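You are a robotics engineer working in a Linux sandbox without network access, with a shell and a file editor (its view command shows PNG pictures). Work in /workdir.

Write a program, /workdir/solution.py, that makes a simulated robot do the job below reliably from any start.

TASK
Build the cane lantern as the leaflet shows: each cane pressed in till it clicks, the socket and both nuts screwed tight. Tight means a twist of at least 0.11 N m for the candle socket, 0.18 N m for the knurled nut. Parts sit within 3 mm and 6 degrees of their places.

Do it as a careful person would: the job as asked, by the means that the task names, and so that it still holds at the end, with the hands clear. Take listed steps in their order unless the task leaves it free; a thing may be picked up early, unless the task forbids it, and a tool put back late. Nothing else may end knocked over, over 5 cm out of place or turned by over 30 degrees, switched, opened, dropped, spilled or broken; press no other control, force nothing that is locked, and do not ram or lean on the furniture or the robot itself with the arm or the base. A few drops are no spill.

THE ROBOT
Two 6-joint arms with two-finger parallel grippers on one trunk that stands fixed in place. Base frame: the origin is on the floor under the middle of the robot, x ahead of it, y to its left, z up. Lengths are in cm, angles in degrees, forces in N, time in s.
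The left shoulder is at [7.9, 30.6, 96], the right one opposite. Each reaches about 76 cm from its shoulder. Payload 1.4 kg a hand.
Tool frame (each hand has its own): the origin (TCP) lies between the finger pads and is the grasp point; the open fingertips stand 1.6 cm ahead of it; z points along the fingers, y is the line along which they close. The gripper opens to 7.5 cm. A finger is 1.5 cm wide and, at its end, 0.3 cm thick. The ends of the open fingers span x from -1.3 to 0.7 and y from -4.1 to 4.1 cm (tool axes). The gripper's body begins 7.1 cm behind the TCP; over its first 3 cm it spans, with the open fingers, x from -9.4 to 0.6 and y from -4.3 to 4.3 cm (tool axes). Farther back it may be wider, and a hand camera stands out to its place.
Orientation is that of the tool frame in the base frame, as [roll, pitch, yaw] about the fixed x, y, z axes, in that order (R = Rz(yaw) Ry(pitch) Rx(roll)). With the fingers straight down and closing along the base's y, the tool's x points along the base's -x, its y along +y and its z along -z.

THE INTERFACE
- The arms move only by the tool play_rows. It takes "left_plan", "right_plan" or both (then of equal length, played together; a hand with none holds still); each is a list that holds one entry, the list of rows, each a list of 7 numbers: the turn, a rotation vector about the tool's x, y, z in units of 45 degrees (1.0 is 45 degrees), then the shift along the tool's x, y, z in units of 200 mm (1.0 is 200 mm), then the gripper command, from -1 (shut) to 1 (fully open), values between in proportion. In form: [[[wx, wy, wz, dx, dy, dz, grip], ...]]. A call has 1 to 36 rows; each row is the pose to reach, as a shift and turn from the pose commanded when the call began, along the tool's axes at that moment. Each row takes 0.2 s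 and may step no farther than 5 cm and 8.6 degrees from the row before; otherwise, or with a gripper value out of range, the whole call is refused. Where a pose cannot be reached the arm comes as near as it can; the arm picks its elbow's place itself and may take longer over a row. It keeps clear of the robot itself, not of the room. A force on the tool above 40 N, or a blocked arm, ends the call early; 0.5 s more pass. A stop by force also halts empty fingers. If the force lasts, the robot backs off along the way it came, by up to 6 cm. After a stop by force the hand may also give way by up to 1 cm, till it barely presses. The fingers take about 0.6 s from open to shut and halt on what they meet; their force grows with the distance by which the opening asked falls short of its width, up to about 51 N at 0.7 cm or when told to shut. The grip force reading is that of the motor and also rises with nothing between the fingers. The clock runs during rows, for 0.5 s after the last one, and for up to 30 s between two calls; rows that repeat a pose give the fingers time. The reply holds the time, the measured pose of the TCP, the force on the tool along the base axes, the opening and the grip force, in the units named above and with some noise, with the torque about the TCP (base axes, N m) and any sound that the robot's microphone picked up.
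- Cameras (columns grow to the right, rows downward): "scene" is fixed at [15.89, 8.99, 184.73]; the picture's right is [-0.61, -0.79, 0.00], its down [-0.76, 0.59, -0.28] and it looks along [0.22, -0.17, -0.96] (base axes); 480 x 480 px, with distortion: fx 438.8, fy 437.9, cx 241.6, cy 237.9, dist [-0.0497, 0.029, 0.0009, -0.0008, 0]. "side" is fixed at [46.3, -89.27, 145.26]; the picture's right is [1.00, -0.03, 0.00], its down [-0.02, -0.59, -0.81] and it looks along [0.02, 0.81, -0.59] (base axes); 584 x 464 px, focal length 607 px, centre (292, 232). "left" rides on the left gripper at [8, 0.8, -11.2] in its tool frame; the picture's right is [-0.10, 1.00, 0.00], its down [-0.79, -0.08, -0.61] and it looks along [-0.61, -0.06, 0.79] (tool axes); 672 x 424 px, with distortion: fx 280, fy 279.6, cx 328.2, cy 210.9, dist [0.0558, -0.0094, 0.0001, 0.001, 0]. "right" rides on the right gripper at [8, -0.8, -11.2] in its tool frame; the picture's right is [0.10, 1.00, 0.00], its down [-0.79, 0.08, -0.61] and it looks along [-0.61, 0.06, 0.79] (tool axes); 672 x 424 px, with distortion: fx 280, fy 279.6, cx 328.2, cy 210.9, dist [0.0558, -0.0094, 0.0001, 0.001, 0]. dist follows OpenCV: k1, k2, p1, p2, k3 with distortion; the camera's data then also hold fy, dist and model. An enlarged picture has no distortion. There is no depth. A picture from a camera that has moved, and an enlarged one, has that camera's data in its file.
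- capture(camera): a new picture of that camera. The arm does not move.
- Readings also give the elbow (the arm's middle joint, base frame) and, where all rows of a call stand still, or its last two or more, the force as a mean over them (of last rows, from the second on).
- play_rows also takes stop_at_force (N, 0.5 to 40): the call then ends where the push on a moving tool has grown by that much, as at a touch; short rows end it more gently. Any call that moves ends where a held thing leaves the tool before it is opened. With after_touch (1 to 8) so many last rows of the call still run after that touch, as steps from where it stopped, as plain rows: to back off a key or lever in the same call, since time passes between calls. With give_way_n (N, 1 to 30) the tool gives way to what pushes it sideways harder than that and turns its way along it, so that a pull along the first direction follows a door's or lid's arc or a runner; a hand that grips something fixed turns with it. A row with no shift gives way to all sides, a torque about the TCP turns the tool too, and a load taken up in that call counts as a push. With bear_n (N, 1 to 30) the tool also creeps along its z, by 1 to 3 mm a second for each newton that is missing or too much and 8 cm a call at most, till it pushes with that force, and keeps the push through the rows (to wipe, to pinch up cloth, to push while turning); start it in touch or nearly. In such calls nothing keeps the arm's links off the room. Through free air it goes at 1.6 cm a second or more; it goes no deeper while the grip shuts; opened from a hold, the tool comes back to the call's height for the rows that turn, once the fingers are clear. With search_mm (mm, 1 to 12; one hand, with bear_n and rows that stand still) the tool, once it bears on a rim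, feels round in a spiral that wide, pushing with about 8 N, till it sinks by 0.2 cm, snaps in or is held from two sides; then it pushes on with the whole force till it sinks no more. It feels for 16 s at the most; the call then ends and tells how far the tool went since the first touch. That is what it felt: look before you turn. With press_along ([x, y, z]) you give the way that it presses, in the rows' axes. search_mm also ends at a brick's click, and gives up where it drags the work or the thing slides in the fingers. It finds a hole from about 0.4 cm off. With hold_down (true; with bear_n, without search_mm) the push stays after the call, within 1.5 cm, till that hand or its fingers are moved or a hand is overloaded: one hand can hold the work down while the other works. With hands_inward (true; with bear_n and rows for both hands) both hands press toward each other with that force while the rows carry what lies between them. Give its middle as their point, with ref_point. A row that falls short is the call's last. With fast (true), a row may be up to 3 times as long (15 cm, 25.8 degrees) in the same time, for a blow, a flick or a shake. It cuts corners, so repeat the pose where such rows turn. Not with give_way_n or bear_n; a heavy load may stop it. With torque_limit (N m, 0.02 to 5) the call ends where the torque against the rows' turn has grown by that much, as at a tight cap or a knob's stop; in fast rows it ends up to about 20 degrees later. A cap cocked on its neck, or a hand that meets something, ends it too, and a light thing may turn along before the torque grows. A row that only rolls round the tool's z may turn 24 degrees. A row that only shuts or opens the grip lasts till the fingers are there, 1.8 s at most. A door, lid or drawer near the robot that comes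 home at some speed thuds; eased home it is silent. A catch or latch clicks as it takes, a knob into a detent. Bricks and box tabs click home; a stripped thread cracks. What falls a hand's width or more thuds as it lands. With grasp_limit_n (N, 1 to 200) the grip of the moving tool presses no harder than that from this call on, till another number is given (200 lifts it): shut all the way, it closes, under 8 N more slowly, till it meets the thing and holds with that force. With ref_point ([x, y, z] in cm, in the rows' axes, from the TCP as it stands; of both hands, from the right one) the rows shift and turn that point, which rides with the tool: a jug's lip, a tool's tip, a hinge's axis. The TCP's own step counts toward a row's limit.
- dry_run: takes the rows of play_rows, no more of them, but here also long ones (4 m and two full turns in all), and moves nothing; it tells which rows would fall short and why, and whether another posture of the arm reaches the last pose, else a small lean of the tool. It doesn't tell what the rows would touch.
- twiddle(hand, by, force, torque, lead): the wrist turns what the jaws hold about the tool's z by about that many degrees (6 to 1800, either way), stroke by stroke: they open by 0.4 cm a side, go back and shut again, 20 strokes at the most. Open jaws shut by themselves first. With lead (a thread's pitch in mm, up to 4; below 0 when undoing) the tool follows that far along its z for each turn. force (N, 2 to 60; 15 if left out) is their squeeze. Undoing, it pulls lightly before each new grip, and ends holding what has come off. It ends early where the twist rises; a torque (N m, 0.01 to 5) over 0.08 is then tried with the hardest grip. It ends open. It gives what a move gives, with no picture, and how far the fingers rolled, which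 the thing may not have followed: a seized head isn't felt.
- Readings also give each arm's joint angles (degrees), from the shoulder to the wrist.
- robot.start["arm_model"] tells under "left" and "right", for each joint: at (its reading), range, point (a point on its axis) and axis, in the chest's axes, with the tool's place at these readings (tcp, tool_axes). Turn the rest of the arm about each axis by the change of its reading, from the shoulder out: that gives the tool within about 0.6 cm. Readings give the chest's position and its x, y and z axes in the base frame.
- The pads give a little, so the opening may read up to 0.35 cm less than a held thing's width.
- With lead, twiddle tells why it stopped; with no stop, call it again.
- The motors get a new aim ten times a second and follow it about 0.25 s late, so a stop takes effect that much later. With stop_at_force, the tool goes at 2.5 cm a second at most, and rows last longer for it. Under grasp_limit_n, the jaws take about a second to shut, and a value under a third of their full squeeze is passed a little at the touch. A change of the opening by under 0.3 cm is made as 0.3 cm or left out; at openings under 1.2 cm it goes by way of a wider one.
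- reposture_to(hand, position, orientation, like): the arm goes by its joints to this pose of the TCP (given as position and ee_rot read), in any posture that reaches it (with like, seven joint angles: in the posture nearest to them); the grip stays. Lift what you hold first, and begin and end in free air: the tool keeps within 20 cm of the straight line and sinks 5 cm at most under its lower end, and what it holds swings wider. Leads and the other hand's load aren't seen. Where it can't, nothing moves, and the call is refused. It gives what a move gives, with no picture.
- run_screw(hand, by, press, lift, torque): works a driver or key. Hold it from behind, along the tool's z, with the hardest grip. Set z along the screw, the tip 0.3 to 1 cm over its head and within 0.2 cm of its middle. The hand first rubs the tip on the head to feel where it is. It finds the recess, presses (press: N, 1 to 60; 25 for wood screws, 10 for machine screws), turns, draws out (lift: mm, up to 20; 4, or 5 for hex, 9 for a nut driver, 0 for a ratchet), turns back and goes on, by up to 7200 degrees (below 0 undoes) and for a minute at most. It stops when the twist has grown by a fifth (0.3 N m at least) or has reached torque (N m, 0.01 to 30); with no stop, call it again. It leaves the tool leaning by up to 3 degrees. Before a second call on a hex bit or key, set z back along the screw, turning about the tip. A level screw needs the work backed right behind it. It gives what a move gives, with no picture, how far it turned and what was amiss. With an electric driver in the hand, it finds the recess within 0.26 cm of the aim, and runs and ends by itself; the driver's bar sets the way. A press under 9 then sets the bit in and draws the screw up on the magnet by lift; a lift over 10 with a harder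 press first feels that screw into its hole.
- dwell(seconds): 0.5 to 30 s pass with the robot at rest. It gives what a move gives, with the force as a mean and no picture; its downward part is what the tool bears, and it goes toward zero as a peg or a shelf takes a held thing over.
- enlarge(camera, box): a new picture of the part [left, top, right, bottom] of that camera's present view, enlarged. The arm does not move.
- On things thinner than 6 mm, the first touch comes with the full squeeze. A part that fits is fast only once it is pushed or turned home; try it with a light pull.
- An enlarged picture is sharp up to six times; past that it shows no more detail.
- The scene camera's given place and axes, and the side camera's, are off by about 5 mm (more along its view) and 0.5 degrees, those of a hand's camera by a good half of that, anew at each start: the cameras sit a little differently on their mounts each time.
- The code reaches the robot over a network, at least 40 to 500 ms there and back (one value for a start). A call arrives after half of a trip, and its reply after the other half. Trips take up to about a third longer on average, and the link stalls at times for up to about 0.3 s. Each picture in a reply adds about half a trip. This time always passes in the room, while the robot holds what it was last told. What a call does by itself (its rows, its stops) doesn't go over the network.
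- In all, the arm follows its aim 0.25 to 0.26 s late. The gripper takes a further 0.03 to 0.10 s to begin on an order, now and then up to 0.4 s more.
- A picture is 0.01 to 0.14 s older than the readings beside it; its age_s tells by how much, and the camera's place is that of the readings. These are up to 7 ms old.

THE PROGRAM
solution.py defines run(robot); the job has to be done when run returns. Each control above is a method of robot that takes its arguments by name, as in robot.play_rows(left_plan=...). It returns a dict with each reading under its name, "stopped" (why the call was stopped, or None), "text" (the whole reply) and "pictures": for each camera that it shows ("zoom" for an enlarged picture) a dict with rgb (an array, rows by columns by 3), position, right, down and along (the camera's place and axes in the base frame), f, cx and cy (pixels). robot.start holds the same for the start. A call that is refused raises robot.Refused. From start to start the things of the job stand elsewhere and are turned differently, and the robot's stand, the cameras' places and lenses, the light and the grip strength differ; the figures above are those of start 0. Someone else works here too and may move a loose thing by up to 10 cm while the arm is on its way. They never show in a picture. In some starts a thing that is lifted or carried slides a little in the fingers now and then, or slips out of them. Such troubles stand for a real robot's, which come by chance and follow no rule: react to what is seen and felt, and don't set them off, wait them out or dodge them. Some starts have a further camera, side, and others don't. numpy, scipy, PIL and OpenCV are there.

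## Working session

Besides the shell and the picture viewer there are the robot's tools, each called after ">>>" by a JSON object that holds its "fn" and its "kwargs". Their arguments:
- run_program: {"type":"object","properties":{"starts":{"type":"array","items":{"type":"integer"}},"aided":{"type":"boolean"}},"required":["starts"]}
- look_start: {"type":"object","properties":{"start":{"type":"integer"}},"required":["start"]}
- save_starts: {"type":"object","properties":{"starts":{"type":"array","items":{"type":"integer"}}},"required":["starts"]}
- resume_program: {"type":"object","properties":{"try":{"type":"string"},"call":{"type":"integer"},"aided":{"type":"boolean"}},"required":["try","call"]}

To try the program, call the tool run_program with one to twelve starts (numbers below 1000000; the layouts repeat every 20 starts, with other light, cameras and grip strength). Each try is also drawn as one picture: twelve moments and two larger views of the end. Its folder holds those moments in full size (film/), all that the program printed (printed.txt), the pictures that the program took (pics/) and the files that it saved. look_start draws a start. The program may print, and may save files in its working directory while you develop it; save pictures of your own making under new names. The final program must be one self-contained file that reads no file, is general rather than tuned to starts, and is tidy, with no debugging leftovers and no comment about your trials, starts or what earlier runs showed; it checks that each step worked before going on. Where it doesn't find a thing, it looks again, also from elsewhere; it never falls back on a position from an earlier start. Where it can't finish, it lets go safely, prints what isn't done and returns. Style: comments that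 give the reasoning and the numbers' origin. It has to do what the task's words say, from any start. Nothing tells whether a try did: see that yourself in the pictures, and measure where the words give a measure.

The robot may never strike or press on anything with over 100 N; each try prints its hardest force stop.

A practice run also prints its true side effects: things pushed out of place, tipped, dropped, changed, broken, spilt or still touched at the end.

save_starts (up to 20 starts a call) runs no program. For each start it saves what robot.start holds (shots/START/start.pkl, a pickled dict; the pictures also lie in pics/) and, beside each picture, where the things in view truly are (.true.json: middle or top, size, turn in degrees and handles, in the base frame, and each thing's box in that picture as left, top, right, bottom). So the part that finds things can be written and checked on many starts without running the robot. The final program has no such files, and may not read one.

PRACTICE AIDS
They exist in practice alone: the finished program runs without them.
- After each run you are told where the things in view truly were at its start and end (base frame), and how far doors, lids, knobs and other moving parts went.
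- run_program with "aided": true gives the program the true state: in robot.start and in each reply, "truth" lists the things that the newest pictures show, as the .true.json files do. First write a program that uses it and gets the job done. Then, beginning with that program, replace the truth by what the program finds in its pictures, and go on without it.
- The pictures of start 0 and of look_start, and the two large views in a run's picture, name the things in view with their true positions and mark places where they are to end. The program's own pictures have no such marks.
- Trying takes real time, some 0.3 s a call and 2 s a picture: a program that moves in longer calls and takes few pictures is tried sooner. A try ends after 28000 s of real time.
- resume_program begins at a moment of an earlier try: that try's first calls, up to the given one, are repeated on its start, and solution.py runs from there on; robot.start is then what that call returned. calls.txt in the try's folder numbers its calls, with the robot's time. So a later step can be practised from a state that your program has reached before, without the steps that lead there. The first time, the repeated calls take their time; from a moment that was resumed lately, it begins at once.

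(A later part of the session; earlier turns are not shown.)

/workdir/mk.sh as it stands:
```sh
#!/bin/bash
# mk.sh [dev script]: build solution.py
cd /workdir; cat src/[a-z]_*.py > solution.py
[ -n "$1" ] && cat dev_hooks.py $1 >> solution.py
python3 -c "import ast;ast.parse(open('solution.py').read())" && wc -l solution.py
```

```bash
cd /workdir && cat src/h_hands.py
```

```text
# ---------------------------------------------------------------- choosing how to hold a part

# Leaning forward reaches farther, but sees and steers less well.
LEANS = (0, 10, 20, 30, 38, 45, 50, 53, 55, 57, 60, 66, 72)
Plan = namedtuple('Plan', 'cost arm take put angle')  # take and put are poses of the hand; angle is a stroke from put


class Planner:
    """Weighs the ways in which a hand can get at a part: by reach, room and a free line of sight."""

    def __init__(self, bench):
        self.bench = bench
        self.caution = 0  # the setbacks in the present step; each one makes plans keep farther from the arms' limits

    def cost(self, arm, hand, opening, barrels, rise, spare):
        """What it costs to have the hand at this pose and to come and go by way of the pose rise above it.

        It must have reach to spare, and should have a little over a centimetre, the error of a look from afar.
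        """
        def reaches(farther):
            shift = rise * UP + farther * toward(bearing(pinch - arm.shoulder))
            return arm.slack(nudged(hand, np.r_[shift, 0, 0, 0])) >= 0

        pinch = carried(hand, PINCH)
        roll = wrapped(heading_of(hand) - bearing(pinch - arm.shoulder))
        if abs(roll) > 112:
            return np.inf
        slack = arm.slack(hand)
        if slack < 0 or ((stretched := not reaches(1.2 + 0.7 * self.caution)) and not reaches(spare)):
            return np.inf
        points = np.vstack([hand_points(opening), hand_points(round(opening - 1.3, 1))])
        bulk = carried(hand, points)
        beside = barrels[flat_distance(barrels[:, :3], pinch) > barrels[:, 2]]
        around = beside[beside[:, 4] > bulk[:, 2].min()]
        way = [hand] + self.bench.climb(arm, raised(hand, rise), self.bench.headroom(), points)[:-1]
        room = min(min(clearance(carried(T, points), around) for T in way),
                   bulk[points[:, 2] < -5, 2].min() - self.bench.table)
        if room < 0.2:
            return np.inf
        eye = carried(raised(hand, rise), arm.seat[:3, 3])
        below = pinch - np.linspace(0, min(pinch[2] - self.bench.table - 0.5, 6), 5)[:, None] * UP
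        sight = hidden(eye, below, around) + hidden(eye, beyond(eye, below, self.bench.table), beside)
        return 3 * stretched + (max(0, 18 - slack) / 9) ** 2 + abs(roll) / 75 + 2 * max(0, 1.3 - room) ** 2 + sight

    def ways(self, arm, name, pose, hold, rise):
        """The costs and hand poses of one hold on a part at pose, for each turn at which the part looks the same."""
        grasp = grasp_of(name)
        here = name in self.bench.poses and flat_distance(self.bench.poses[name][:3, 3], pose[:3, 3]) < 0.1
        barrels = self.bench.barrels([] if here else [name], near=pose[:3, 3])
        hands = [pose @ upright(0, yaw) @ hold for yaw in np.arange(0, 359, grasp.period or 7.5)]
        swing = bearing(pose[:3, 3] - arm.shoulder)
        hands.sort(key=lambda hand: wrapped(heading_of(hand) - swing))
        spare = 0 if here else 1  # feeling about for a seat takes the hand that much farther out
        return [(self.cost(arm, hand, grasp.opening, barrels, rise, spare), hand) for hand in hands]

    def best_way(self, *how):
        return *min(self.ways(*how), key=lambda way: way[0]), 0

    def stroke(self, worth, *how):
        """The best arc for screwing, clockwise from above: its cost, the hand at its start, and its angle.  An
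        arc of `worth` degrees costs 1 for being no longer."""
        ways, best = self.ways(*how), (np.inf, None, 0)
        for first, last in product(range(len(ways)), repeat=2):
            if 5 <= first - last <= 18:
                angle = 7.5 * (first - last)
                cost = max(way[0] for way in ways[last:first + 1]) + worth / angle
                best = min(best, (cost, ways[first][1], angle), key=lambda arc: arc[0])
        return best

    @staticmethod
    def holds(name, lean, slant=0):
        """Hand poses in the part's frame, a little higher if the camera would otherwise come down on the table.
        A slant tips the hand sideways, round a part that lies along x."""
        grasp = grasp_of(name)
        tips = frame(grasp.pinch + grasp.tip * UP, rot([slant, 0, 0]))
        holds = [tips @ pinching(np.zeros(3), heading, lean) for heading in grasp.headings]
        return [raised(T, np.clip(0.3 - carried(T, hand_points(grasp.opening))[:, 2].min(), 0, 0.45)) for T in holds]

    def plan(self, name, start, end, leans=LEANS[:6], arms=None, worth=0, slant=0):
        """The cheapest way to bring a part from one pose to another, or None.  It has to stay upright, so the
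        hand leans alike at both.  With no start, only the end counts; with worth, a stroke follows there."""
        best, rise = Plan(np.inf, None, None, None, 0), rise_over(name)
        for lean, arm in product(leans, arms or self.bench.arms):
            for hold in self.holds(name, lean, slant) if lean_cost(lean) < best.cost else ():
                take = (0, None) if start is None else self.best_way(arm, name, start, hold, rise)
                if take[0] + lean_cost(lean) < best.cost:
                    how = arm, name, end, hold, rise
                    put = self.stroke(worth, *how) if worth else self.best_way(*how)
                    best = min(best, Plan(take[0] + put[0] + lean_cost(lean), arm, take[1], *put[1:]),
                               key=lambda p: p.cost)
        return best if best.arm else None

    def free_places(self, radius, without, gap):
        """Places on the table where a thing of this radius has a gap to all else."""
        top = self.bench.top_view
        inside = (top.distance_to(~top.top | ~top.likely) > radius + 1.5) & (np.abs(top.grid[..., 1]) < 50)
        places = top.along_ray(top.grid[::4, ::4][inside[::4, ::4]], 0) - self.bench.scene_error
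        places[:, 2] = self.bench.table
        barrels = self.bench.barrels(without)
        return places[(flat_distance(places[:, None], barrels[:, :3]) - barrels[:, 2]).min(1) > radius + gap]


def lean_cost(lean):
    return (lean / 22) ** 2


def rise_over(name):
    """How far above its grip the hand has to be for the fingertips to clear the part."""
    return SHAPES[kind_of(name)].height - grasp_of(name).tip + 2


# ---------------------------------------------------------------- taking and putting

class Hands:
    """The motions that all steps are made of.  A hand pose that is planned on a thing goes along with it."""

    def __init__(self, bench):
        self.bench = bench

    def approach(self, arm, name, marker, hand):
        """Hover over a part, look at the thing that marks its place, and come down with the fingers open."""
        bench, grasp, rise = self.bench, grasp_of(name), rise_over(name)
        planned = levelled(bench.poses[marker], bench.table)
        bench.travel(arm, raised(hand, rise), grasp.opening)
        bench.glance(arm, marker, 1.5)
        moved = bench.poses[marker] @ inv(planned) @ hand
        if flat_distance(moved[:3, 3], hand[:3, 3]) > 1.5:
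            raise Setback('the %s has shifted, so its grasp is planned anew' % marker)
        turn = rot((heading_of(moved) - heading_of(hand)) * UP)
        hand = frame(moved[:3, 3], turn @ hand[:3, :3]) @ frame([0, -arm.middle, 0])
        # The part may be farther off than it looked from afar; a little more lean makes up for that.
        leaning = (hand @ frame(PINCH, rot([0, -more, 0])) @ frame(-PINCH) for more in (0, 2, 4, 6))
        hand = max(leaning, key=lambda T: min(arm.slack(raised(T, rise)), 0))
        if arm.slack(raised(hand, rise)) < -3:
            raise Setback('the %s is too far off for this grasp' % name)
        arm.move(raised(hand, rise), speed=3)
        arm.name = name
        for height in [h for h in (2.0, 1.0, 0.4) if h < rise]:
            arm.steer(raised(hand, height))
        arm.settle(hand, 0.2, 0.25)
        if grasp.tip == 0:  # so low a part is only caught with the fingertips on the table
            self.feel_down(arm, hand, 0, -1.2)
            arm.steer(arm.pose, learn=False)

    @staticmethod
    def has_hold(arm):
        return -0.5 < arm.width - grasp_of(arm.name).width < 0.3

    def close_on(self, arm, pose):
        """Shut the fingers on a part at pose.  They draw it into their middle plane."""
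        arm.grip(0, grasp_of(arm.name).force)
        if not self.has_hold(arm):
            raise Lost(arm.name)
        arm.origin, arm.held = (arm.pose, pose), inv(arm.pose) @ pose
        arm.held[1, 3] += arm.middle - self.pinch_in_hand(arm)[1]

    @staticmethod
    def pinch_in_hand(arm):
        grasp = grasp_of(arm.name)
        pinches = [carried(arm.held @ upright(0, yaw), grasp.pinch + grasp.tip * UP)
                   for yaw in np.arange(0, 359, grasp.period or 360)]
        return min(pinches, key=lambda point: np.linalg.norm(point - PINCH))

    @staticmethod
    def lift(arm, shape, height):
        arm.load, arm.weight = shape, grasp_of(arm.name).weight
        arm.move(*arm.way_up(arm.pose, height), speed=4)

    def draw_in(self, arm):
        """Bring a far load as near as there is room before it goes higher, so that it is in reach if it drops."""
        goal, barrels = arm.pose, self.bench.barrels()
        while flat_distance(goal[:3, 3], arm.shoulder) > 58:
            nearer = nudged(goal, np.r_[toward(bearing(arm.shoulder - goal[:3, 3])), 0, 0, 0])
            before, after = (clearance(carried(T, arm.bulk()), barrels) for T in (goal, nearer))
            if after <= min(before, 1.5):
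                break
            goal = nearer
        if flat_distance(goal[:3, 3], arm.pose[:3, 3]) > 1.5:
            arm.move(goal, speed=8)

    def look_in_hand(self, arm):
        """Measure how the load sits in the fingers, with a wider search if it seems to have slid.  Only the part
        of its outline that has bare table behind it is trusted."""
        guess, about = arm.pose @ arm.held, arm.pose @ frame(PINCH)
        view = arm.look(carried(guess, arm.load.hull(1.5)))
        shape = arm.load + self.bench.screens_round(levelled(guess, guess[2, 3]), material=arm.load.barrels[0][5])
        fit, wide = Fit(view, shape, guess, IN_HAND, 0.5, about), Fit(view, shape, guess, SLID, 1.5, about)
        if fit.support < 0.55:  # it may lie partly outside so close a picture
            farther = Fit(arm.look(carried(guess, arm.load.hull(3.0))), shape, guess, SLID, 2.5, about)
            wide = max(wide, farther, key=lambda each: each.support * each.count)
        if wide.support > max(fit.support + 0.1, 0.7):
            fit = wide
        if fit.support > 0.55:
            arm.held = inv(arm.pose) @ fit.pose
        if fit.support > 0.7 and not grasp_of(arm.name).period:
            arm.middle += 0.5 * (self.pinch_in_hand(arm)[1] - arm.middle)

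    @staticmethod
    def holding_at(arm, hand, place):
        """The pose nearest to hand that has the load stand at place, or at a turn of it that looks the same."""
        load, period = inv(place) @ hand @ arm.held, grasp_of(arm.name).period
        yaw = bearing((rot(np.degrees(np.cross(load[:3, 2], UP))) @ load[:3, :3])[:, 0])
        return place @ upright(0, yaw - wrapped(yaw, period) if period else yaw) @ inv(arm.held)

    def let_go(self, arm):
        arm.grip(grasp_of(arm.name).opening)
        name, arm.name, arm.load = arm.name, None, None
        arm.move(*arm.way_up(arm.pose, rise_over(name)), speed=5)

    def set_down(self, arm, hand, place):
        """Stand the load on the table, which may be half a centimetre from where it is thought to be."""
        name, shape, goal = arm.name, arm.load, self.holding_at(arm, hand, place)
        self.bench.travel(arm, raised(goal, 1.8))
        self.look_in_hand(arm)
        goal = self.holding_at(arm, hand, place)
        arm.steer(raised(goal, 1.0))
        self.feel_down(arm, goal, 0.9, -1.0)
        arm.weight = 0.0
        arm.steer(raised(arm.pose, -0.1), learn=False)
        self.bench.poses[name], self.bench.shapes[name] = levelled(arm.pose @ arm.held, self.bench.table), shape
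        self.let_go(arm)

    @staticmethod
    def height_over(arm, goal):
        return carried(arm.pose, arm.tip[:3, 3])[2] - carried(goal, arm.tip[:3, 3])[2]

    def feel_down(self, arm, goal, start, end):
        """Sink from start to end above goal, or till the tool no longer follows.  Returns the height reached."""
        for height in np.linspace(start, end, int(np.ceil((start - end) / 0.35)) + 1)[1:]:
            arm.steer(raised(goal, height), learn=False)
            if self.height_over(arm, goal) > height + 0.3:
                break
        return self.height_over(arm, goal)

    def aim(self, arm, marker, hand, seat):
        """The hand's pose for the load in its seat.  The camera rides with the load, so the arm's errors cancel out."""
        self.bench.glance(arm, marker, 1.0)
        return self.holding_at(arm, hand, self.bench.poses[marker] @ frame(seat))

    def come_over(self, arm, marker, above):
        """Carry the load to a pose over its seat.  A cane goes in between its neighbours if it can, not over them."""
        bench = self.bench
        outward = toward(bearing((above @ arm.held - bench.poses[marker])[:3, 3]))
        outside = nudged(above, np.r_[3.9 * outward + UP, 0, 0, 0])
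        way = np.vstack([carried(T, arm.bulk()) for T in arm.line(outside, above, 4)])
        barrels = bench.barrels(near=above[:3, 3])
        if kind_of(arm.name) == 'cane' and arm.slack(outside) > 3 and clearance(way, barrels) > 1:
            bench.travel(arm, outside)
            arm.move(above, speed=5)
        else:
            bench.travel(arm, above)

    def line_up(self, arm, marker, hand, seat, mouth, hover):
        """Bring the load to just over the mouth of its seat, with a look before and after the last descent."""
        self.come_over(arm, marker, raised(self.holding_at(arm, hand, self.bench.poses[marker] @ frame(seat)), hover))
        goal = self.aim(arm, marker, hand, seat)
        for height in [hover - 0.4] + ([mouth + 1.3] if hover > mouth + 2 else []) + [mouth + 0.8]:
            arm.steer(raised(goal, height))
        return self.aim(arm, marker, hand, seat)

    def sink(self, arm, goal, start, rest):
        """Go down from start above goal, with a light push if the load stops short of rest.  Returns its height."""
        arm.settle(raised(goal, start))
        height = self.feel_down(arm, goal, start, -0.3)
        for force in (3, 5, 5, 5):
            if height < rest + 0.1:
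                break
            arm.press(raised(goal, height - 0.1), force)
            before, height = height, self.height_over(arm, goal)
            if force == 5 and before - height < 0.1:
                break
        return height

    def sound_mouth(self, arm, goal, mouth):
        """Set the load down beside its seat's middle, on the mouth, to learn its true height in the hand.

        The picture tells its direction from the camera well, so it is corrected along that line.
        """
        beside = nudged(goal, np.r_[0.7 * toward(heading_of(goal) + 90), 0, 0, 0])
        arm.settle(raised(beside, mouth + 0.6), 0.15)
        arm.press(raised(beside, self.feel_down(arm, beside, mouth + 0.6, mouth - 0.8) - 0.1), 3)
        error, sight = self.height_over(arm, goal) - mouth, arm.held[:3, 3] - arm.seat[:3, 3]
        arm.steer(raised(beside, mouth + error + 1.2), learn=False)
        arm.held = nudged(arm.held, np.r_[error * sight / -(goal[2, :3] @ sight), 0, 0, 0])

    @staticmethod
    def likeliest(fitting, misses):
        """Where a seat is most likely to lie (ahead, aside) from where the pictures put it, given the landings
        that missed it.  Pictures err most along the line of sight, and a thread takes only within a millimetre."""
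        offsets = np.array(list(product(np.arange(-0.5, 0.7, 0.02), np.arange(-0.36, 0.37, 0.02))))
        odds = np.exp(-0.5 * np.sum(((offsets - [fitting.ahead, 0]) / [0.13, 0.09]) ** 2, 1))
        for miss in misses:
            odds *= 1 - 0.85 * np.exp(-(flat_distance(offsets, miss) / 0.09) ** 2)
        return offsets[np.argmax(odds)]

    def lower_into(self, arm, marker, hand, seat, fitting, hover):
        """Start the load in its seat, feeling about for it in small hops.  Returns the hand's pose for the load
        right home."""
        bench, depth, arm.heard = self.bench, fitting.mouth - fitting.rest, ''
        for _ in range(3):
            above = raised(self.holding_at(arm, hand, bench.poses[marker] @ frame(seat)), hover)
            bench.travel(arm, bench.stand_off(arm, above, marker))
            self.look_in_hand(arm)
            # A part is screwed about the middle of the pads, which reach 0.8 to either side of it.
            if fitting.twist and flat_distance(carried(arm.pose, PINCH), (arm.pose @ arm.held)[:3, 3]) > 0.8:
                raise Setback('the %s is held off centre' % arm.name)
            bench.glance(arm, marker, 2.5, 0.45)
            aim = self.line_up(arm, marker, hand, seat, fitting.mouth, hover)
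            if depth < 0.5:  # too shallow to tell in from out by the pictures' heights
                self.sound_mouth(arm, aim, fitting.mouth)
                aim = self.holding_at(arm, hand, bench.poses[marker] @ frame(seat))
            axes, misses, drift = toward(heading_of(aim) + np.array([0, 90])), [], np.zeros(2)
            for _ in range(10):
                offset = self.likeliest(fitting, misses)
                goal = nudged(aim, np.r_[(offset - drift) @ axes, 0, 0, 0])
                if misses or depth < 0.5:
                    arm.steer(raised(goal, fitting.mouth + 0.7), learn=False)
                height = self.sink(arm, goal, fitting.mouth + 0.35, fitting.rest)
                if fitting.twist and height < fitting.rest - 0.5:  # nothing bears it, so it would fall if let go
                    raise Setback('the %s has gone down beside its thread' % arm.name)
                if height < fitting.rest + min(0.5, depth / 2):
                    return nudged(aim, np.r_[offset @ axes, 0, 0, 0])
                misses.append(axes @ gap_to(aim @ arm.tip, arm.pose @ arm.tip)[:3])
                drift += 0.4 * (misses[-1] - offset)  # the last push tends to carry the load the same way each time
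                arm.steer(raised(goal, fitting.mouth + 1.2), learn=False)
            arm.move(raised(goal, hover), speed=3)
        raise Setback('the %s would not go in' % arm.name)

    @staticmethod
    def snap_in(arm, goal):
        """Press a cane home.  It clicks at 13 to 18 N if it stands straight; let go, it rights itself in its hole."""
        for forces in ((9, 13, 16, 19), (13, 16, 19, 23), (16, 23, 28)):
            for force in forces:
                if 'snap' not in arm.heard:
                    arm.press(goal, force)
            arm.steer(goal, learn=False)
            if 'snap' in arm.heard:
                return True
            arm.grip(GRASPS['cane'].opening)
            arm.grip(0)
        return False

    @staticmethod
    def turn(arm, hand, first, last, press=0.0, **options):
        """Swing the hand clockwise, from first to last degrees past this pose, about the upright axis between its
        pads, and press down along it.  Returns whether the pads have kept to that axis; they stray by up to 0.45."""
        axis = frame(carried(hand, PINCH + [0, arm.middle, 0]))
        angles = np.linspace(first, last, int(np.ceil(abs(last - first) / 7.6)) + 1)
        rows = [arm.sprung(arm.as_read(axis @ upright(0, -angle) @ inv(axis) @ hand), -press * UP, PINCH)
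                for angle in angles]
        played = arm.play(arm.line(arm.command, rows[0], 4) + rows[1:] + rows[-1:], **options)
        return (played or arm.met_twist) and flat_distance(carried(arm.pose, PINCH), axis[:3, 3]) < 0.65

    def screw(self, arm, hand, angle, piece, idle):
        """One stroke, in pieces so that the lantern is not swung far once the part is down.  True if it is down.

        idle collects the twists read in free turns: they are the wrist's own friction.
        """
        for first in np.arange(0, angle, piece):
            if not self.turn(arm, hand, first, min(first + piece, angle), press=7, torque_limit=0.15):
                break
            if arm.met_twist or arm.twist > np.median(idle) + 0.1:
                return True
            idle.append(arm.twist)
        return False

    def pull_tight(self, arm, hand, twist):
        """Inch on till the twist read has reached the one given.  Returns the most that it reached.

        The foot alone would turn along at about 0.16 N m; pressed down with 12 N it holds three times that.
        """
        most = 0.0
        for first in np.arange(0, 37.5, 1.25):
            if most > twist or not self.turn(arm, hand, first, first + 1.25, press=12):
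                break
            most = max(most, arm.twist)
        return most
```

```bash
cd /workdir && cat src/i_build.py
```

```text
# ---------------------------------------------------------------- the job

THREAD_PITCH = 0.125
HALVES = (range(1, 7), range(8, 14))  # the stations on either side of the line through the posts


class Builder:
    """The leaflet's steps.  Each can be begun again after a setback."""

    def __init__(self, robot):
        self.arms = [Arm(robot, side) for side in ('right', 'left')]
        self.bench = Bench(robot, self.arms)
        self.planner, self.hands = Planner(self.bench), Hands(self.bench)
        self.fitted = {}  # the parts on the lantern, with their seats in its frame
        self.racked = {arm.side: list(range(6)) for arm in self.arms}
        self.halves = None
        self.astray = set()  # parts that may have fallen over
        self.misses = 0  # how often the fingers have closed on nothing for the present cane
        self.thread_left = {}  # how far each screwed part is reckoned to stand above its seat

    # Keeping the books

    def loose(self):
        return [name for name in LOOSE if name not in self.fitted]

    def note_fitted(self, name, seat):
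        self.fitted[name] = seat
        shape = BARE_FOOT
        for station in HOLES:
            if 'cane %d' % station not in self.fitted:
                shape += FOOT_HOLE.at(STATIONS[station])
        for part, place in self.fitted.items():
            added = SHAPES[kind_of(part)].at(place)
            shape += added.as_screen() if kind_of(part) in ('socket', 'candle', 'glass', 'nut') else added
        self.bench.shapes['foot'] = shape

    @staticmethod
    def seat_of(name, station=None):
        return FITTINGS[kind_of(name)].seat * UP + (0 if station is None else STATIONS[station])

    def on_lantern(self, seat):
        return levelled(self.bench.poses['foot'], self.bench.table) @ frame(seat)

    # Making room

    def strain(self, places, yaw):
        """How hard the arms would have to stretch for a lantern at each of these places.

        With the fingers nearly upright they reach about 46 cm for screwing and 50 cm for pressing; within 36 cm
        of the trunk they have little room.
        """
        stations = places[:, None] + carried(upright(0, yaw), STATIONS)
        right, left = (flat_distance(stations, arm.shoulder) for arm in self.arms)
        centre = np.min([flat_distance(places, arm.shoulder) for arm in self.arms], 0)
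        posts = np.minimum(right, left)[:, list(POSTS)].max(1)
        canes = np.min([np.maximum(right[:, a].max(1), left[:, b].max(1)) for a, b in (HALVES, HALVES[::-1])], 0)
        cramped = 36 - flat_distance(places, np.zeros(3))
        return sum((excess.clip(0) / 3.5) ** 2 for excess in (centre - 45, posts - 46, canes - 50, cramped))

    def in_the_way(self, places):
        """For each loose part, whether it stands too near a lantern at each of these places."""
        poses = self.bench.poses
        return {name: flat_distance(places, poses[name][:3, 3]) < PLATE_RADIUS + SHAPES[kind_of(name)].radius + 2
                for name in self.loose()}

    def place_foot(self):
        """Stand the foot where both arms can work on it, clearing as few things away as may be."""
        bench = self.bench
        bench.look_out('foot')
        start = levelled(bench.poses['foot'], bench.table)
        places = self.planner.free_places(PLATE_RADIUS, ['foot'] + self.loose(), 5)
        crowd = sum(self.in_the_way(places).values())
        sites = [(cost, upright(place, yaw)) for yaw in range(0, 180, 15)
                 for cost, place in zip(self.strain(places, yaw) + 1.2 * crowd + 0.8, places) if cost < 8]
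        sites.sort(key=lambda site: site[0])
        staying = self.strain(start[None, :3, 3], bearing(start[:3, 0]))[0]
        for cost, site in sites[:60]:
            if cost > staying:
                return
            blockers = [name for name, near in self.in_the_way(site[:3, 3]).items() if near]
            with bench.leaving_out(blockers):
                if not self.plan_foot(site):
                    continue
            if not all(self.shift(name, site) for name in blockers):
                continue
            bench.look_out('foot')
            plan = self.plan_foot(site)
            if plan:
                self.take('foot', plan)
                return self.hands.set_down(plan.arm, plan.put, site)
        raise Setback('there is no place for the foot')

    def plan_foot(self, site):
        return self.planner.plan('foot', levelled(self.bench.poses['foot'], self.bench.table), site)

    def shift(self, name, site, taker=None):
        """Move a loose part to a free place clear of the lantern's site, and handy for the arm that is to take it.
        False if there is no way."""
        self.bench.look_out(name)
        seen = levelled(self.bench.poses[name], self.bench.table)
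        inward = toward(bearing(self.bench.nearest_arm(seen[:3, 3]).shoulder - seen[:3, 3]))
        for nearer in (0, 0.6, 1.2):  # at full stretch, a thing may prove that much nearer than it looks from afar
            start = self.bench.poses[name] = frame(seen[:3, 3] + nearer * inward, seen[:3, :3])
            ideal, options = self.planner.plan(name, None, start, LEANS), []
            for place in self.parking_places(name, start, site, taker) if ideal else ():
                plan = self.planner.plan(name, start, place, LEANS, [ideal.arm])
                options += [(plan, place)] if plan else []
                if plan and plan.cost < ideal.cost + 1.5:
                    break
            if options:
                plan, place = min(options, key=lambda option: option[0].cost)
                self.take(name, plan)
                self.hands.set_down(plan.arm, plan.put, place)
                return True
        return False

    def parking_places(self, name, start, site, taker):
        radius = SHAPES[kind_of(name)].radius
        places = self.planner.free_places(radius, [name], 3)
        places = places[flat_distance(places, site[:3, 3]) > PLATE_RADIUS + radius + 4]
        barrels = np.vstack([self.bench.barrels([name]), [*site[:2, 3], PLATE_RADIUS, 0, 0]])
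        gap = (flat_distance(places[:, None], barrels[:, :3]) - barrels[:, 2]).min(1) - radius
        mover = self.bench.nearest_arm(start[:3, 3])
        far = flat_distance(start[:3, 3], mover.shoulder)
        handy = max(40, far - 24)  # a hand that leans far forward cannot come close
        cost = (np.abs(flat_distance(places, mover.shoulder) - handy) - 5).clip(0) / 3 + (7 - gap).clip(0) / 2
        cost += flat_distance(places, start[:3, 3]) / 20 + (31 - flat_distance(places, np.zeros(3))).clip(0)
        passed_on = cost + (flat_distance(places, (taker or mover).shoulder) - 43).clip(0) / 2
        return [frame(place, start[:3, :3]) for each in (passed_on, cost) for place in places[np.argsort(each)[:24:2]]]

    # Taking a part and fitting it

    def take(self, name, plan):
        bench = self.bench
        self.hands.approach(plan.arm, name, name, plan.take)
        self.hands.close_on(plan.arm, bench.poses[name])
        del bench.poses[name]
        self.hands.lift(plan.arm, bench.shapes[name], 2.5)
        self.hands.draw_in(plan.arm)

    def fetch(self, name, seat):
        """Take a loose part in a hold that suits its seat.  If that is much more awkward than the seat itself
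        demands, the part is first moved to a better place, by the other arm if need be."""
        bench, planner, worth = self.bench, self.planner, 100 if FITTINGS[kind_of(name)].twist else 0
        for patience in (1.3, 1.7, np.inf) if worth else (2.2, 2.6, np.inf):
            bench.look_out(name)
            start, end = levelled(bench.poses[name], bench.table), self.on_lantern(seat)
            ideals = [ideal for arm in self.arms if (ideal := planner.plan(name, None, end, arms=[arm], worth=worth))]
            if not ideals:
                break
            ideal = min(ideals, key=lambda plan: plan.cost + (plan.arm is not bench.nearest_arm(start[:3, 3])))
            plan = planner.plan(name, start, end, worth=worth)
            if plan and plan.cost < ideal.cost + patience:
                self.take(name, plan)
                return plan
            if patience < np.inf:
                self.shift(name, bench.poses['foot'], ideal.arm)
        raise Setback('the %s cannot be brought to its place' % name)

    def hover_over(self, name, seat):
        """The height over its seat at which a part clears all that stands under it."""
        radius, lantern = SHAPES[kind_of(name)].radius, self.bench.shapes['foot']
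        tops = [b[4] for b in lantern.barrels + lantern.screens if flat_distance(seat, b[:3]) < radius + b[2]]
        return max(FITTINGS[kind_of(name)].mouth, max(tops) - seat[2]) + 1.5

    def fit(self, name, station=None):
        """Put a part in its place.  One that is screwed gets its first turn before it is let go."""
        seat, fitting, hands = self.seat_of(name, station), FITTINGS[kind_of(name)], self.hands
        plan = self.fetch(name, seat)
        arm = plan.arm
        goal = hands.lower_into(arm, 'foot', plan.put, seat, fitting, self.hover_over(name, seat))
        resting = raised(goal, hands.height_over(arm, goal))
        self.note_placed(arm, seat)
        if fitting.twist:
            self.thread_left[name] = fitting.rest - THREAD_PITCH * plan.angle / 360
            hands.screw(arm, resting, plan.angle, 67.5, [0.05])
            resting = arm.pose
        arm.steer(resting, learn=False)
        hands.let_go(arm)

    def note_placed(self, arm, seat):
        if not self.hands.has_hold(arm):
            raise Lost(arm.name)
        self.note_fitted(arm.name, seat)

    def fit_nut(self, name):
        """Nuts and posts are paired from right to left, so that neither nut has to cross over."""
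        taken = [seat[0] for part, seat in self.fitted.items() if kind_of(part) == 'nut']
        posts = sorted((k for k in POSTS if STATIONS[k, 0] not in taken),
                       key=lambda k: self.on_lantern(STATIONS[k])[1, 3])
        nuts = sorted((part for part in self.loose() if kind_of(part) == 'nut'),
                      key=lambda part: self.bench.poses[part][1, 3])
        self.fit(name, posts[nuts.index(name)])

    def fit_cane(self, side):
        """Press the nearest cane of an arm's rack into the farthest free hole of its half, so that none of
        them stands in the camera's way."""
        bench, hands, rack = self.bench, self.hands, side + ' rack'
        arm = next(arm for arm in self.arms if arm.side == side)
        self.halves = self.halves or self.share_out_holes()
        free = [k for k in self.halves[side] if 'cane %d' % k not in self.fitted]
        station = max(free, key=lambda k: flat_distance(self.on_lantern(STATIONS[k])[:3, 3], arm.shoulder))
        name, seat, rest = 'cane %d' % station, self.seat_of('cane', station), self.racked[side][1:]
        dropped = name in bench.poses
        if dropped:
            plan = self.fetch(name, seat)
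        elif self.misses % 2:  # a dropped cane that is neither on the table nor back in its rack may be in its hole
            plan = self.draw(arm, name, 'foot', seat, seat)
        else:
            plan = self.draw(arm, name, rack, RACK_PLACES[self.racked[side][0]], seat)
        bench.shapes[rack] = rack_with(rest)
        goal = hands.lower_into(plan.arm, 'foot', plan.put, seat, FITTINGS['cane'], self.hover_over(name, seat))
        if not hands.snap_in(plan.arm, goal):
            if dropped:
                self.lay_down(plan.arm)
            raise Setback('a cane did not click')
        self.note_placed(plan.arm, seat)
        self.racked[side], self.misses = rest, 0
        hands.let_go(plan.arm)

    def draw(self, arm, name, marker, place, seat):
        """Pull a cane out of a hole, in a hold that suits its seat."""
        bench = self.bench
        start = levelled(bench.poses[marker], bench.table) @ frame(place)
        plan = self.planner.plan(name, start, self.on_lantern(seat), arms=[arm])
        if not plan:
            raise Setback('a cane is out of reach')
        self.hands.approach(arm, name, marker, plan.take)
        self.hands.close_on(arm, bench.poses[marker] @ frame(place))
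        self.hands.lift(arm, CANE, RACK_TOP + 1)
        return plan

    def share_out_holes(self):
        def stretch(halves):
            return max(flat_distance(carried(self.bench.poses['foot'], STATIONS[half]), arm.shoulder).max()
                       for arm, half in zip(self.arms, halves))
        return dict(zip(('right', 'left'), min((HALVES, HALVES[::-1]), key=stretch)))

    def tighten(self, name):
        """Screw a part down stroke by stroke.  Pressing on it keeps the foot from turning along."""
        bench, hands, seat = self.bench, self.hands, self.fitted[name]
        grasp, fitting = grasp_of(name), FITTINGS[kind_of(name)]
        plan = self.planner.plan(name, None, self.on_lantern(seat), worth=150)
        if not plan:
            raise Setback('the %s is out of reach' % name)
        arm, angle = plan.arm, plan.angle
        # Pressing sinks the fingertips by 0.2, and their rubbing on the ring would pass for twist.
        hand = raised(plan.put, 0.2)
        hold = inv(self.on_lantern(seat)) @ hand @ frame([0, -arm.middle, 0])
        hands.approach(arm, name, 'foot', raised(hand, self.thread_left[name]))
        idle, down = [0.05], False
        for _ in range(int(3500 / angle)):
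            arm.grip(0, 200 if down else 30)
            if not hands.has_hold(arm):
                raise Setback('the fingers missed the %s' % name)
            start = bench.poses['foot'] @ frame(seat) @ hold
            start = raised(start, hands.height_over(arm, start))
            if down:
                # The readings scatter by 0.04 N m, so the twist is taken well past the one asked.
                down, twist = False, hands.pull_tight(arm, start, np.median(idle) + 1.3 * fitting.twist + 0.1)
                if twist - np.median(idle) > fitting.twist + 0.06:
                    arm.steer(arm.pose, learn=False)
                    return hands.let_go(arm)
            else:
                down = hands.screw(arm, start, angle, 67.5 if self.thread_left[name] > 0.2 else 22.5, idle)
            turned = wrapped(heading_of(start) - heading_of(arm.pose))
            self.thread_left[name] = max(0.0, self.thread_left[name] - THREAD_PITCH * turned / 360)
            arm.steer(arm.pose, learn=False)
            arm.grip(grasp.opening)
            bench.spot(arm, 'foot', 1.5)
            start = raised(bench.poses['foot'] @ frame(seat) @ hold, self.thread_left[name])
            hands.turn(arm, raised(start, 0.5), wrapped(heading_of(start) - heading_of(arm.pose)), 0)
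            arm.settle(start, 0.2, 0.25)
        raise Setback('the %s does not get tight' % name)

    # Setbacks

    def put_back(self, arm):
        """Return the load to where it was taken."""
        (hand, pose), rack, places = arm.origin, arm.side + ' rack', RACK_PLACES[self.racked[arm.side][:1]]
        if np.any(flat_distance(carried(self.bench.poses[rack], places), pose[:3, 3]) < 1):
            arm.steer(self.hands.lower_into(arm, rack, hand, places[0], INTO_RACK, INTO_RACK.mouth + 1.5), learn=False)
            self.hands.let_go(arm)
        else:
            self.hands.set_down(arm, hand, levelled(pose, self.bench.table))

    def empty_hands(self):
        for arm in self.arms:
            if arm.load and arm.name not in self.fitted:
                arm.grip(arm.opening)
                if self.hands.has_hold(arm):
                    self.put_back(arm)
                else:
                    self.note_astray(arm.name)
            if arm.name:
                self.hands.let_go(arm)

    def note_astray(self, name):
        if FALLEN + kind_of(name) in SHAPES:
            self.astray.add(name)

    def stand_up(self, name):
        """Take a fallen part with the fingers leaning forward by 45 degrees, and lean them back as far."""
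        bench, planner, fallen = self.bench, self.planner, FALLEN + name
        if not self.lies_handy(fallen, levelled(bench.poses[fallen], bench.table)):
            self.lay_out(fallen)
        start = levelled(bench.poses[fallen], bench.table)
        plan = planner.plan(fallen, None, start, [45])
        if not plan:
            raise Setback('the %s cannot be picked up' % fallen)
        arm, (shape, laid) = plan.arm, bench.shapes[fallen].laid
        hold = inv(laid) @ planner.holds(fallen, 45)[0]
        for place in self.parking_places(name, start, bench.poses['foot'], arm):
            cost, hand, _ = planner.best_way(arm, name, place, hold, rise_over(name))
            if cost < 4:
                self.take(fallen, plan._replace(take=plan.put))
                arm.move(*arm.way_up(arm.pose, 5), speed=6)
                arm.held = max((arm.held @ upright(0, yaw) @ laid for yaw in (0, 180)), key=lambda T: T[2, 3])
                arm.name, arm.load, arm.origin = name, shape, (hand, place)
                return self.hands.set_down(arm, hand, place)
        raise Setback('there is no place to stand the %s' % name)

    def lay_down(self, arm):
        """A cane's ends look alike, but only one clicks.  Let go at a slant, with the lower end toward the arm, it
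        comes to lie so that stand_up turns it over."""
        name, grip = arm.name, inv(arm.held)
        hold = frame(R=rot([0, 45, 0])) @ upright(0, -heading_of(grip)) @ grip
        for place in self.parking_places(name, arm.origin[1], self.bench.poses['foot'], arm):
            cost, hand, _ = self.planner.best_way(arm, name, place, hold, rise_over(name))
            if cost < 4:
                self.bench.travel(arm, raised(hand, 2))
                self.hands.feel_down(arm, hand, 2, -0.5)
                self.note_astray(name)
                return self.hands.let_go(arm)

    def lies_handy(self, fallen, pose):
        plan = self.planner.plan(fallen, None, pose, [45])
        return plan and plan.cost < lean_cost(45) + 1.5

    def lay_out(self, fallen):
        """Move a fallen part to where a leaning hand can get at it.

        One that lies across the arm's direction is reached from farther at a slant; the thin cane allows none.
        """
        bench, planner = self.bench, self.planner
        start = levelled(bench.poses[fallen], bench.table)
        slants = [slant for slant in ((0, 15, -15, 25, -25) if grasp_of(fallen).tip else (0,))
                  if planner.plan(fallen, None, start, LEANS, slant=slant)]
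        places = planner.free_places(bench.shapes[fallen].radius, [fallen], 3)
        nearest_first = places[np.argsort(flat_distance(places, start[:3, 3]))]
        for slant, place, arm in product(slants, nearest_first[::8], self.arms):
            end = upright(place, bearing(place - arm.shoulder))
            plan = self.lies_handy(fallen, end) and planner.plan(fallen, start, end, LEANS, slant=slant)
            if plan:
                self.take(fallen, plan)
                self.hands.set_down(plan.arm, plan.put, end)
                return bench.look_out(fallen)

    def recover(self, setback):
        """Get both hands empty and clear, and find again whatever is not where it was."""
        bench, lost = self.bench, setback.name if isinstance(setback, Lost) else 'nothing'
        self.empty_hands()
        self.note_astray(lost)
        self.misses += kind_of(lost) == 'cane' and lost not in bench.poses
        for side, places in self.racked.items():
            bench.shapes[side + ' rack'] = rack_with(places)
        for name in list(self.astray):
            if bench.seek(name) == FALLEN + name:
                self.stand_up(name)
            self.astray.remove(name)
        large = [name for name in LARGE if name == lost or name not in bench.poses]
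        if large or (lost in LOOSE and lost != 'glass') or any(name not in bench.poses for name in self.loose()):
            bench.survey(large + self.loose())
            if lost in self.loose():
                bench.confirm(lost)
        if self.fitted or 'foot' in large:
            bench.look_out('foot')

    def attempt(self, what, step, recover):
        """Try a step up to seven times, whatever goes wrong.  Returns the last setback if it never worked."""
        setback = None
        for count in range(7):
            self.planner.caution = count
            try:
                if setback:
                    recover(setback)
                step()
                return None
            except Exception as trouble:
                setback = trouble
                print('Setback at %s: %s.' % (what, trouble))
        return setback

    def prepare(self):
        self.bench.poses.clear()
        self.bench.survey(LARGE + LOOSE)
        self.bench.calibrate()

    def withdraw(self):
        self.empty_hands()
        for arm in self.arms:
            self.bench.park(arm)

    def steps(self):
        return [('finding the parts', self.prepare), ('standing the foot ready', self.place_foot),
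                ('starting the socket', partial(self.fit, 'socket')),
                ('tightening the socket', partial(self.tighten, 'socket')),
                ('the candle', partial(self.fit, 'candle')), ('the glass', partial(self.fit, 'glass')),
                *[('cane %d' % (k + 1), partial(self.fit_cane, 'right' if k < 6 else 'left')) for k in range(12)],
                ('the ring', partial(self.fit, 'ring')),
                ('starting nut 1', partial(self.fit_nut, 'nut 1')),
                ('tightening nut 1', partial(self.tighten, 'nut 1')),
                ('starting nut 2', partial(self.fit_nut, 'nut 2')),
                ('tightening nut 2', partial(self.tighten, 'nut 2'))]


def run(robot):
    builder = Builder(robot)
    steps = builder.steps()
    while steps and not (setback := builder.attempt(*steps[0], builder.recover)):
        steps.pop(0)
    if builder.attempt('drawing the hands clear', builder.withdraw, lambda _: None):
        print('The hands could not be drawn clear.')
    if steps:
        print('Stopped because %s.  Not done: %s.' % (setback, ', '.join(what for what, _ in steps)))
    else:
        print('The lantern is built.')
```

```bash
cd /workdir && bash mk.sh && rm -rf tmp/src_056 && cp -r src tmp/src_056 && cp solution.py tmp/solution_056.py && python3 -c "import ast;ast.parse(open('solution.py').read());print('ok')" && grep -n -i -E "truth|debug|open\(|pickle|imwrite|np\.save|dev_" solution.py | head; tail -15 solution.py; md5sum solution.py
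```

```text
2175 solution.py
ok
                ('starting nut 2', partial(self.fit_nut, 'nut 2')),
                ('tightening nut 2', partial(self.tighten, 'nut 2'))]


def run(robot):
    builder = Builder(robot)
    steps = builder.steps()
    while steps and not (setback := builder.attempt(*steps[0], builder.recover)):
        steps.pop(0)
    if builder.attempt('drawing the hands clear', builder.withdraw, lambda _: None):
        print('The hands could not be drawn clear.')
    if steps:
        print('Stopped because %s.  Not done: %s.' % (setback, ', '.join(what for what, _ in steps)))
    else:
        print('The lantern is built.')
c172d754677140443762fc1974d8a2e9  solution.py
```

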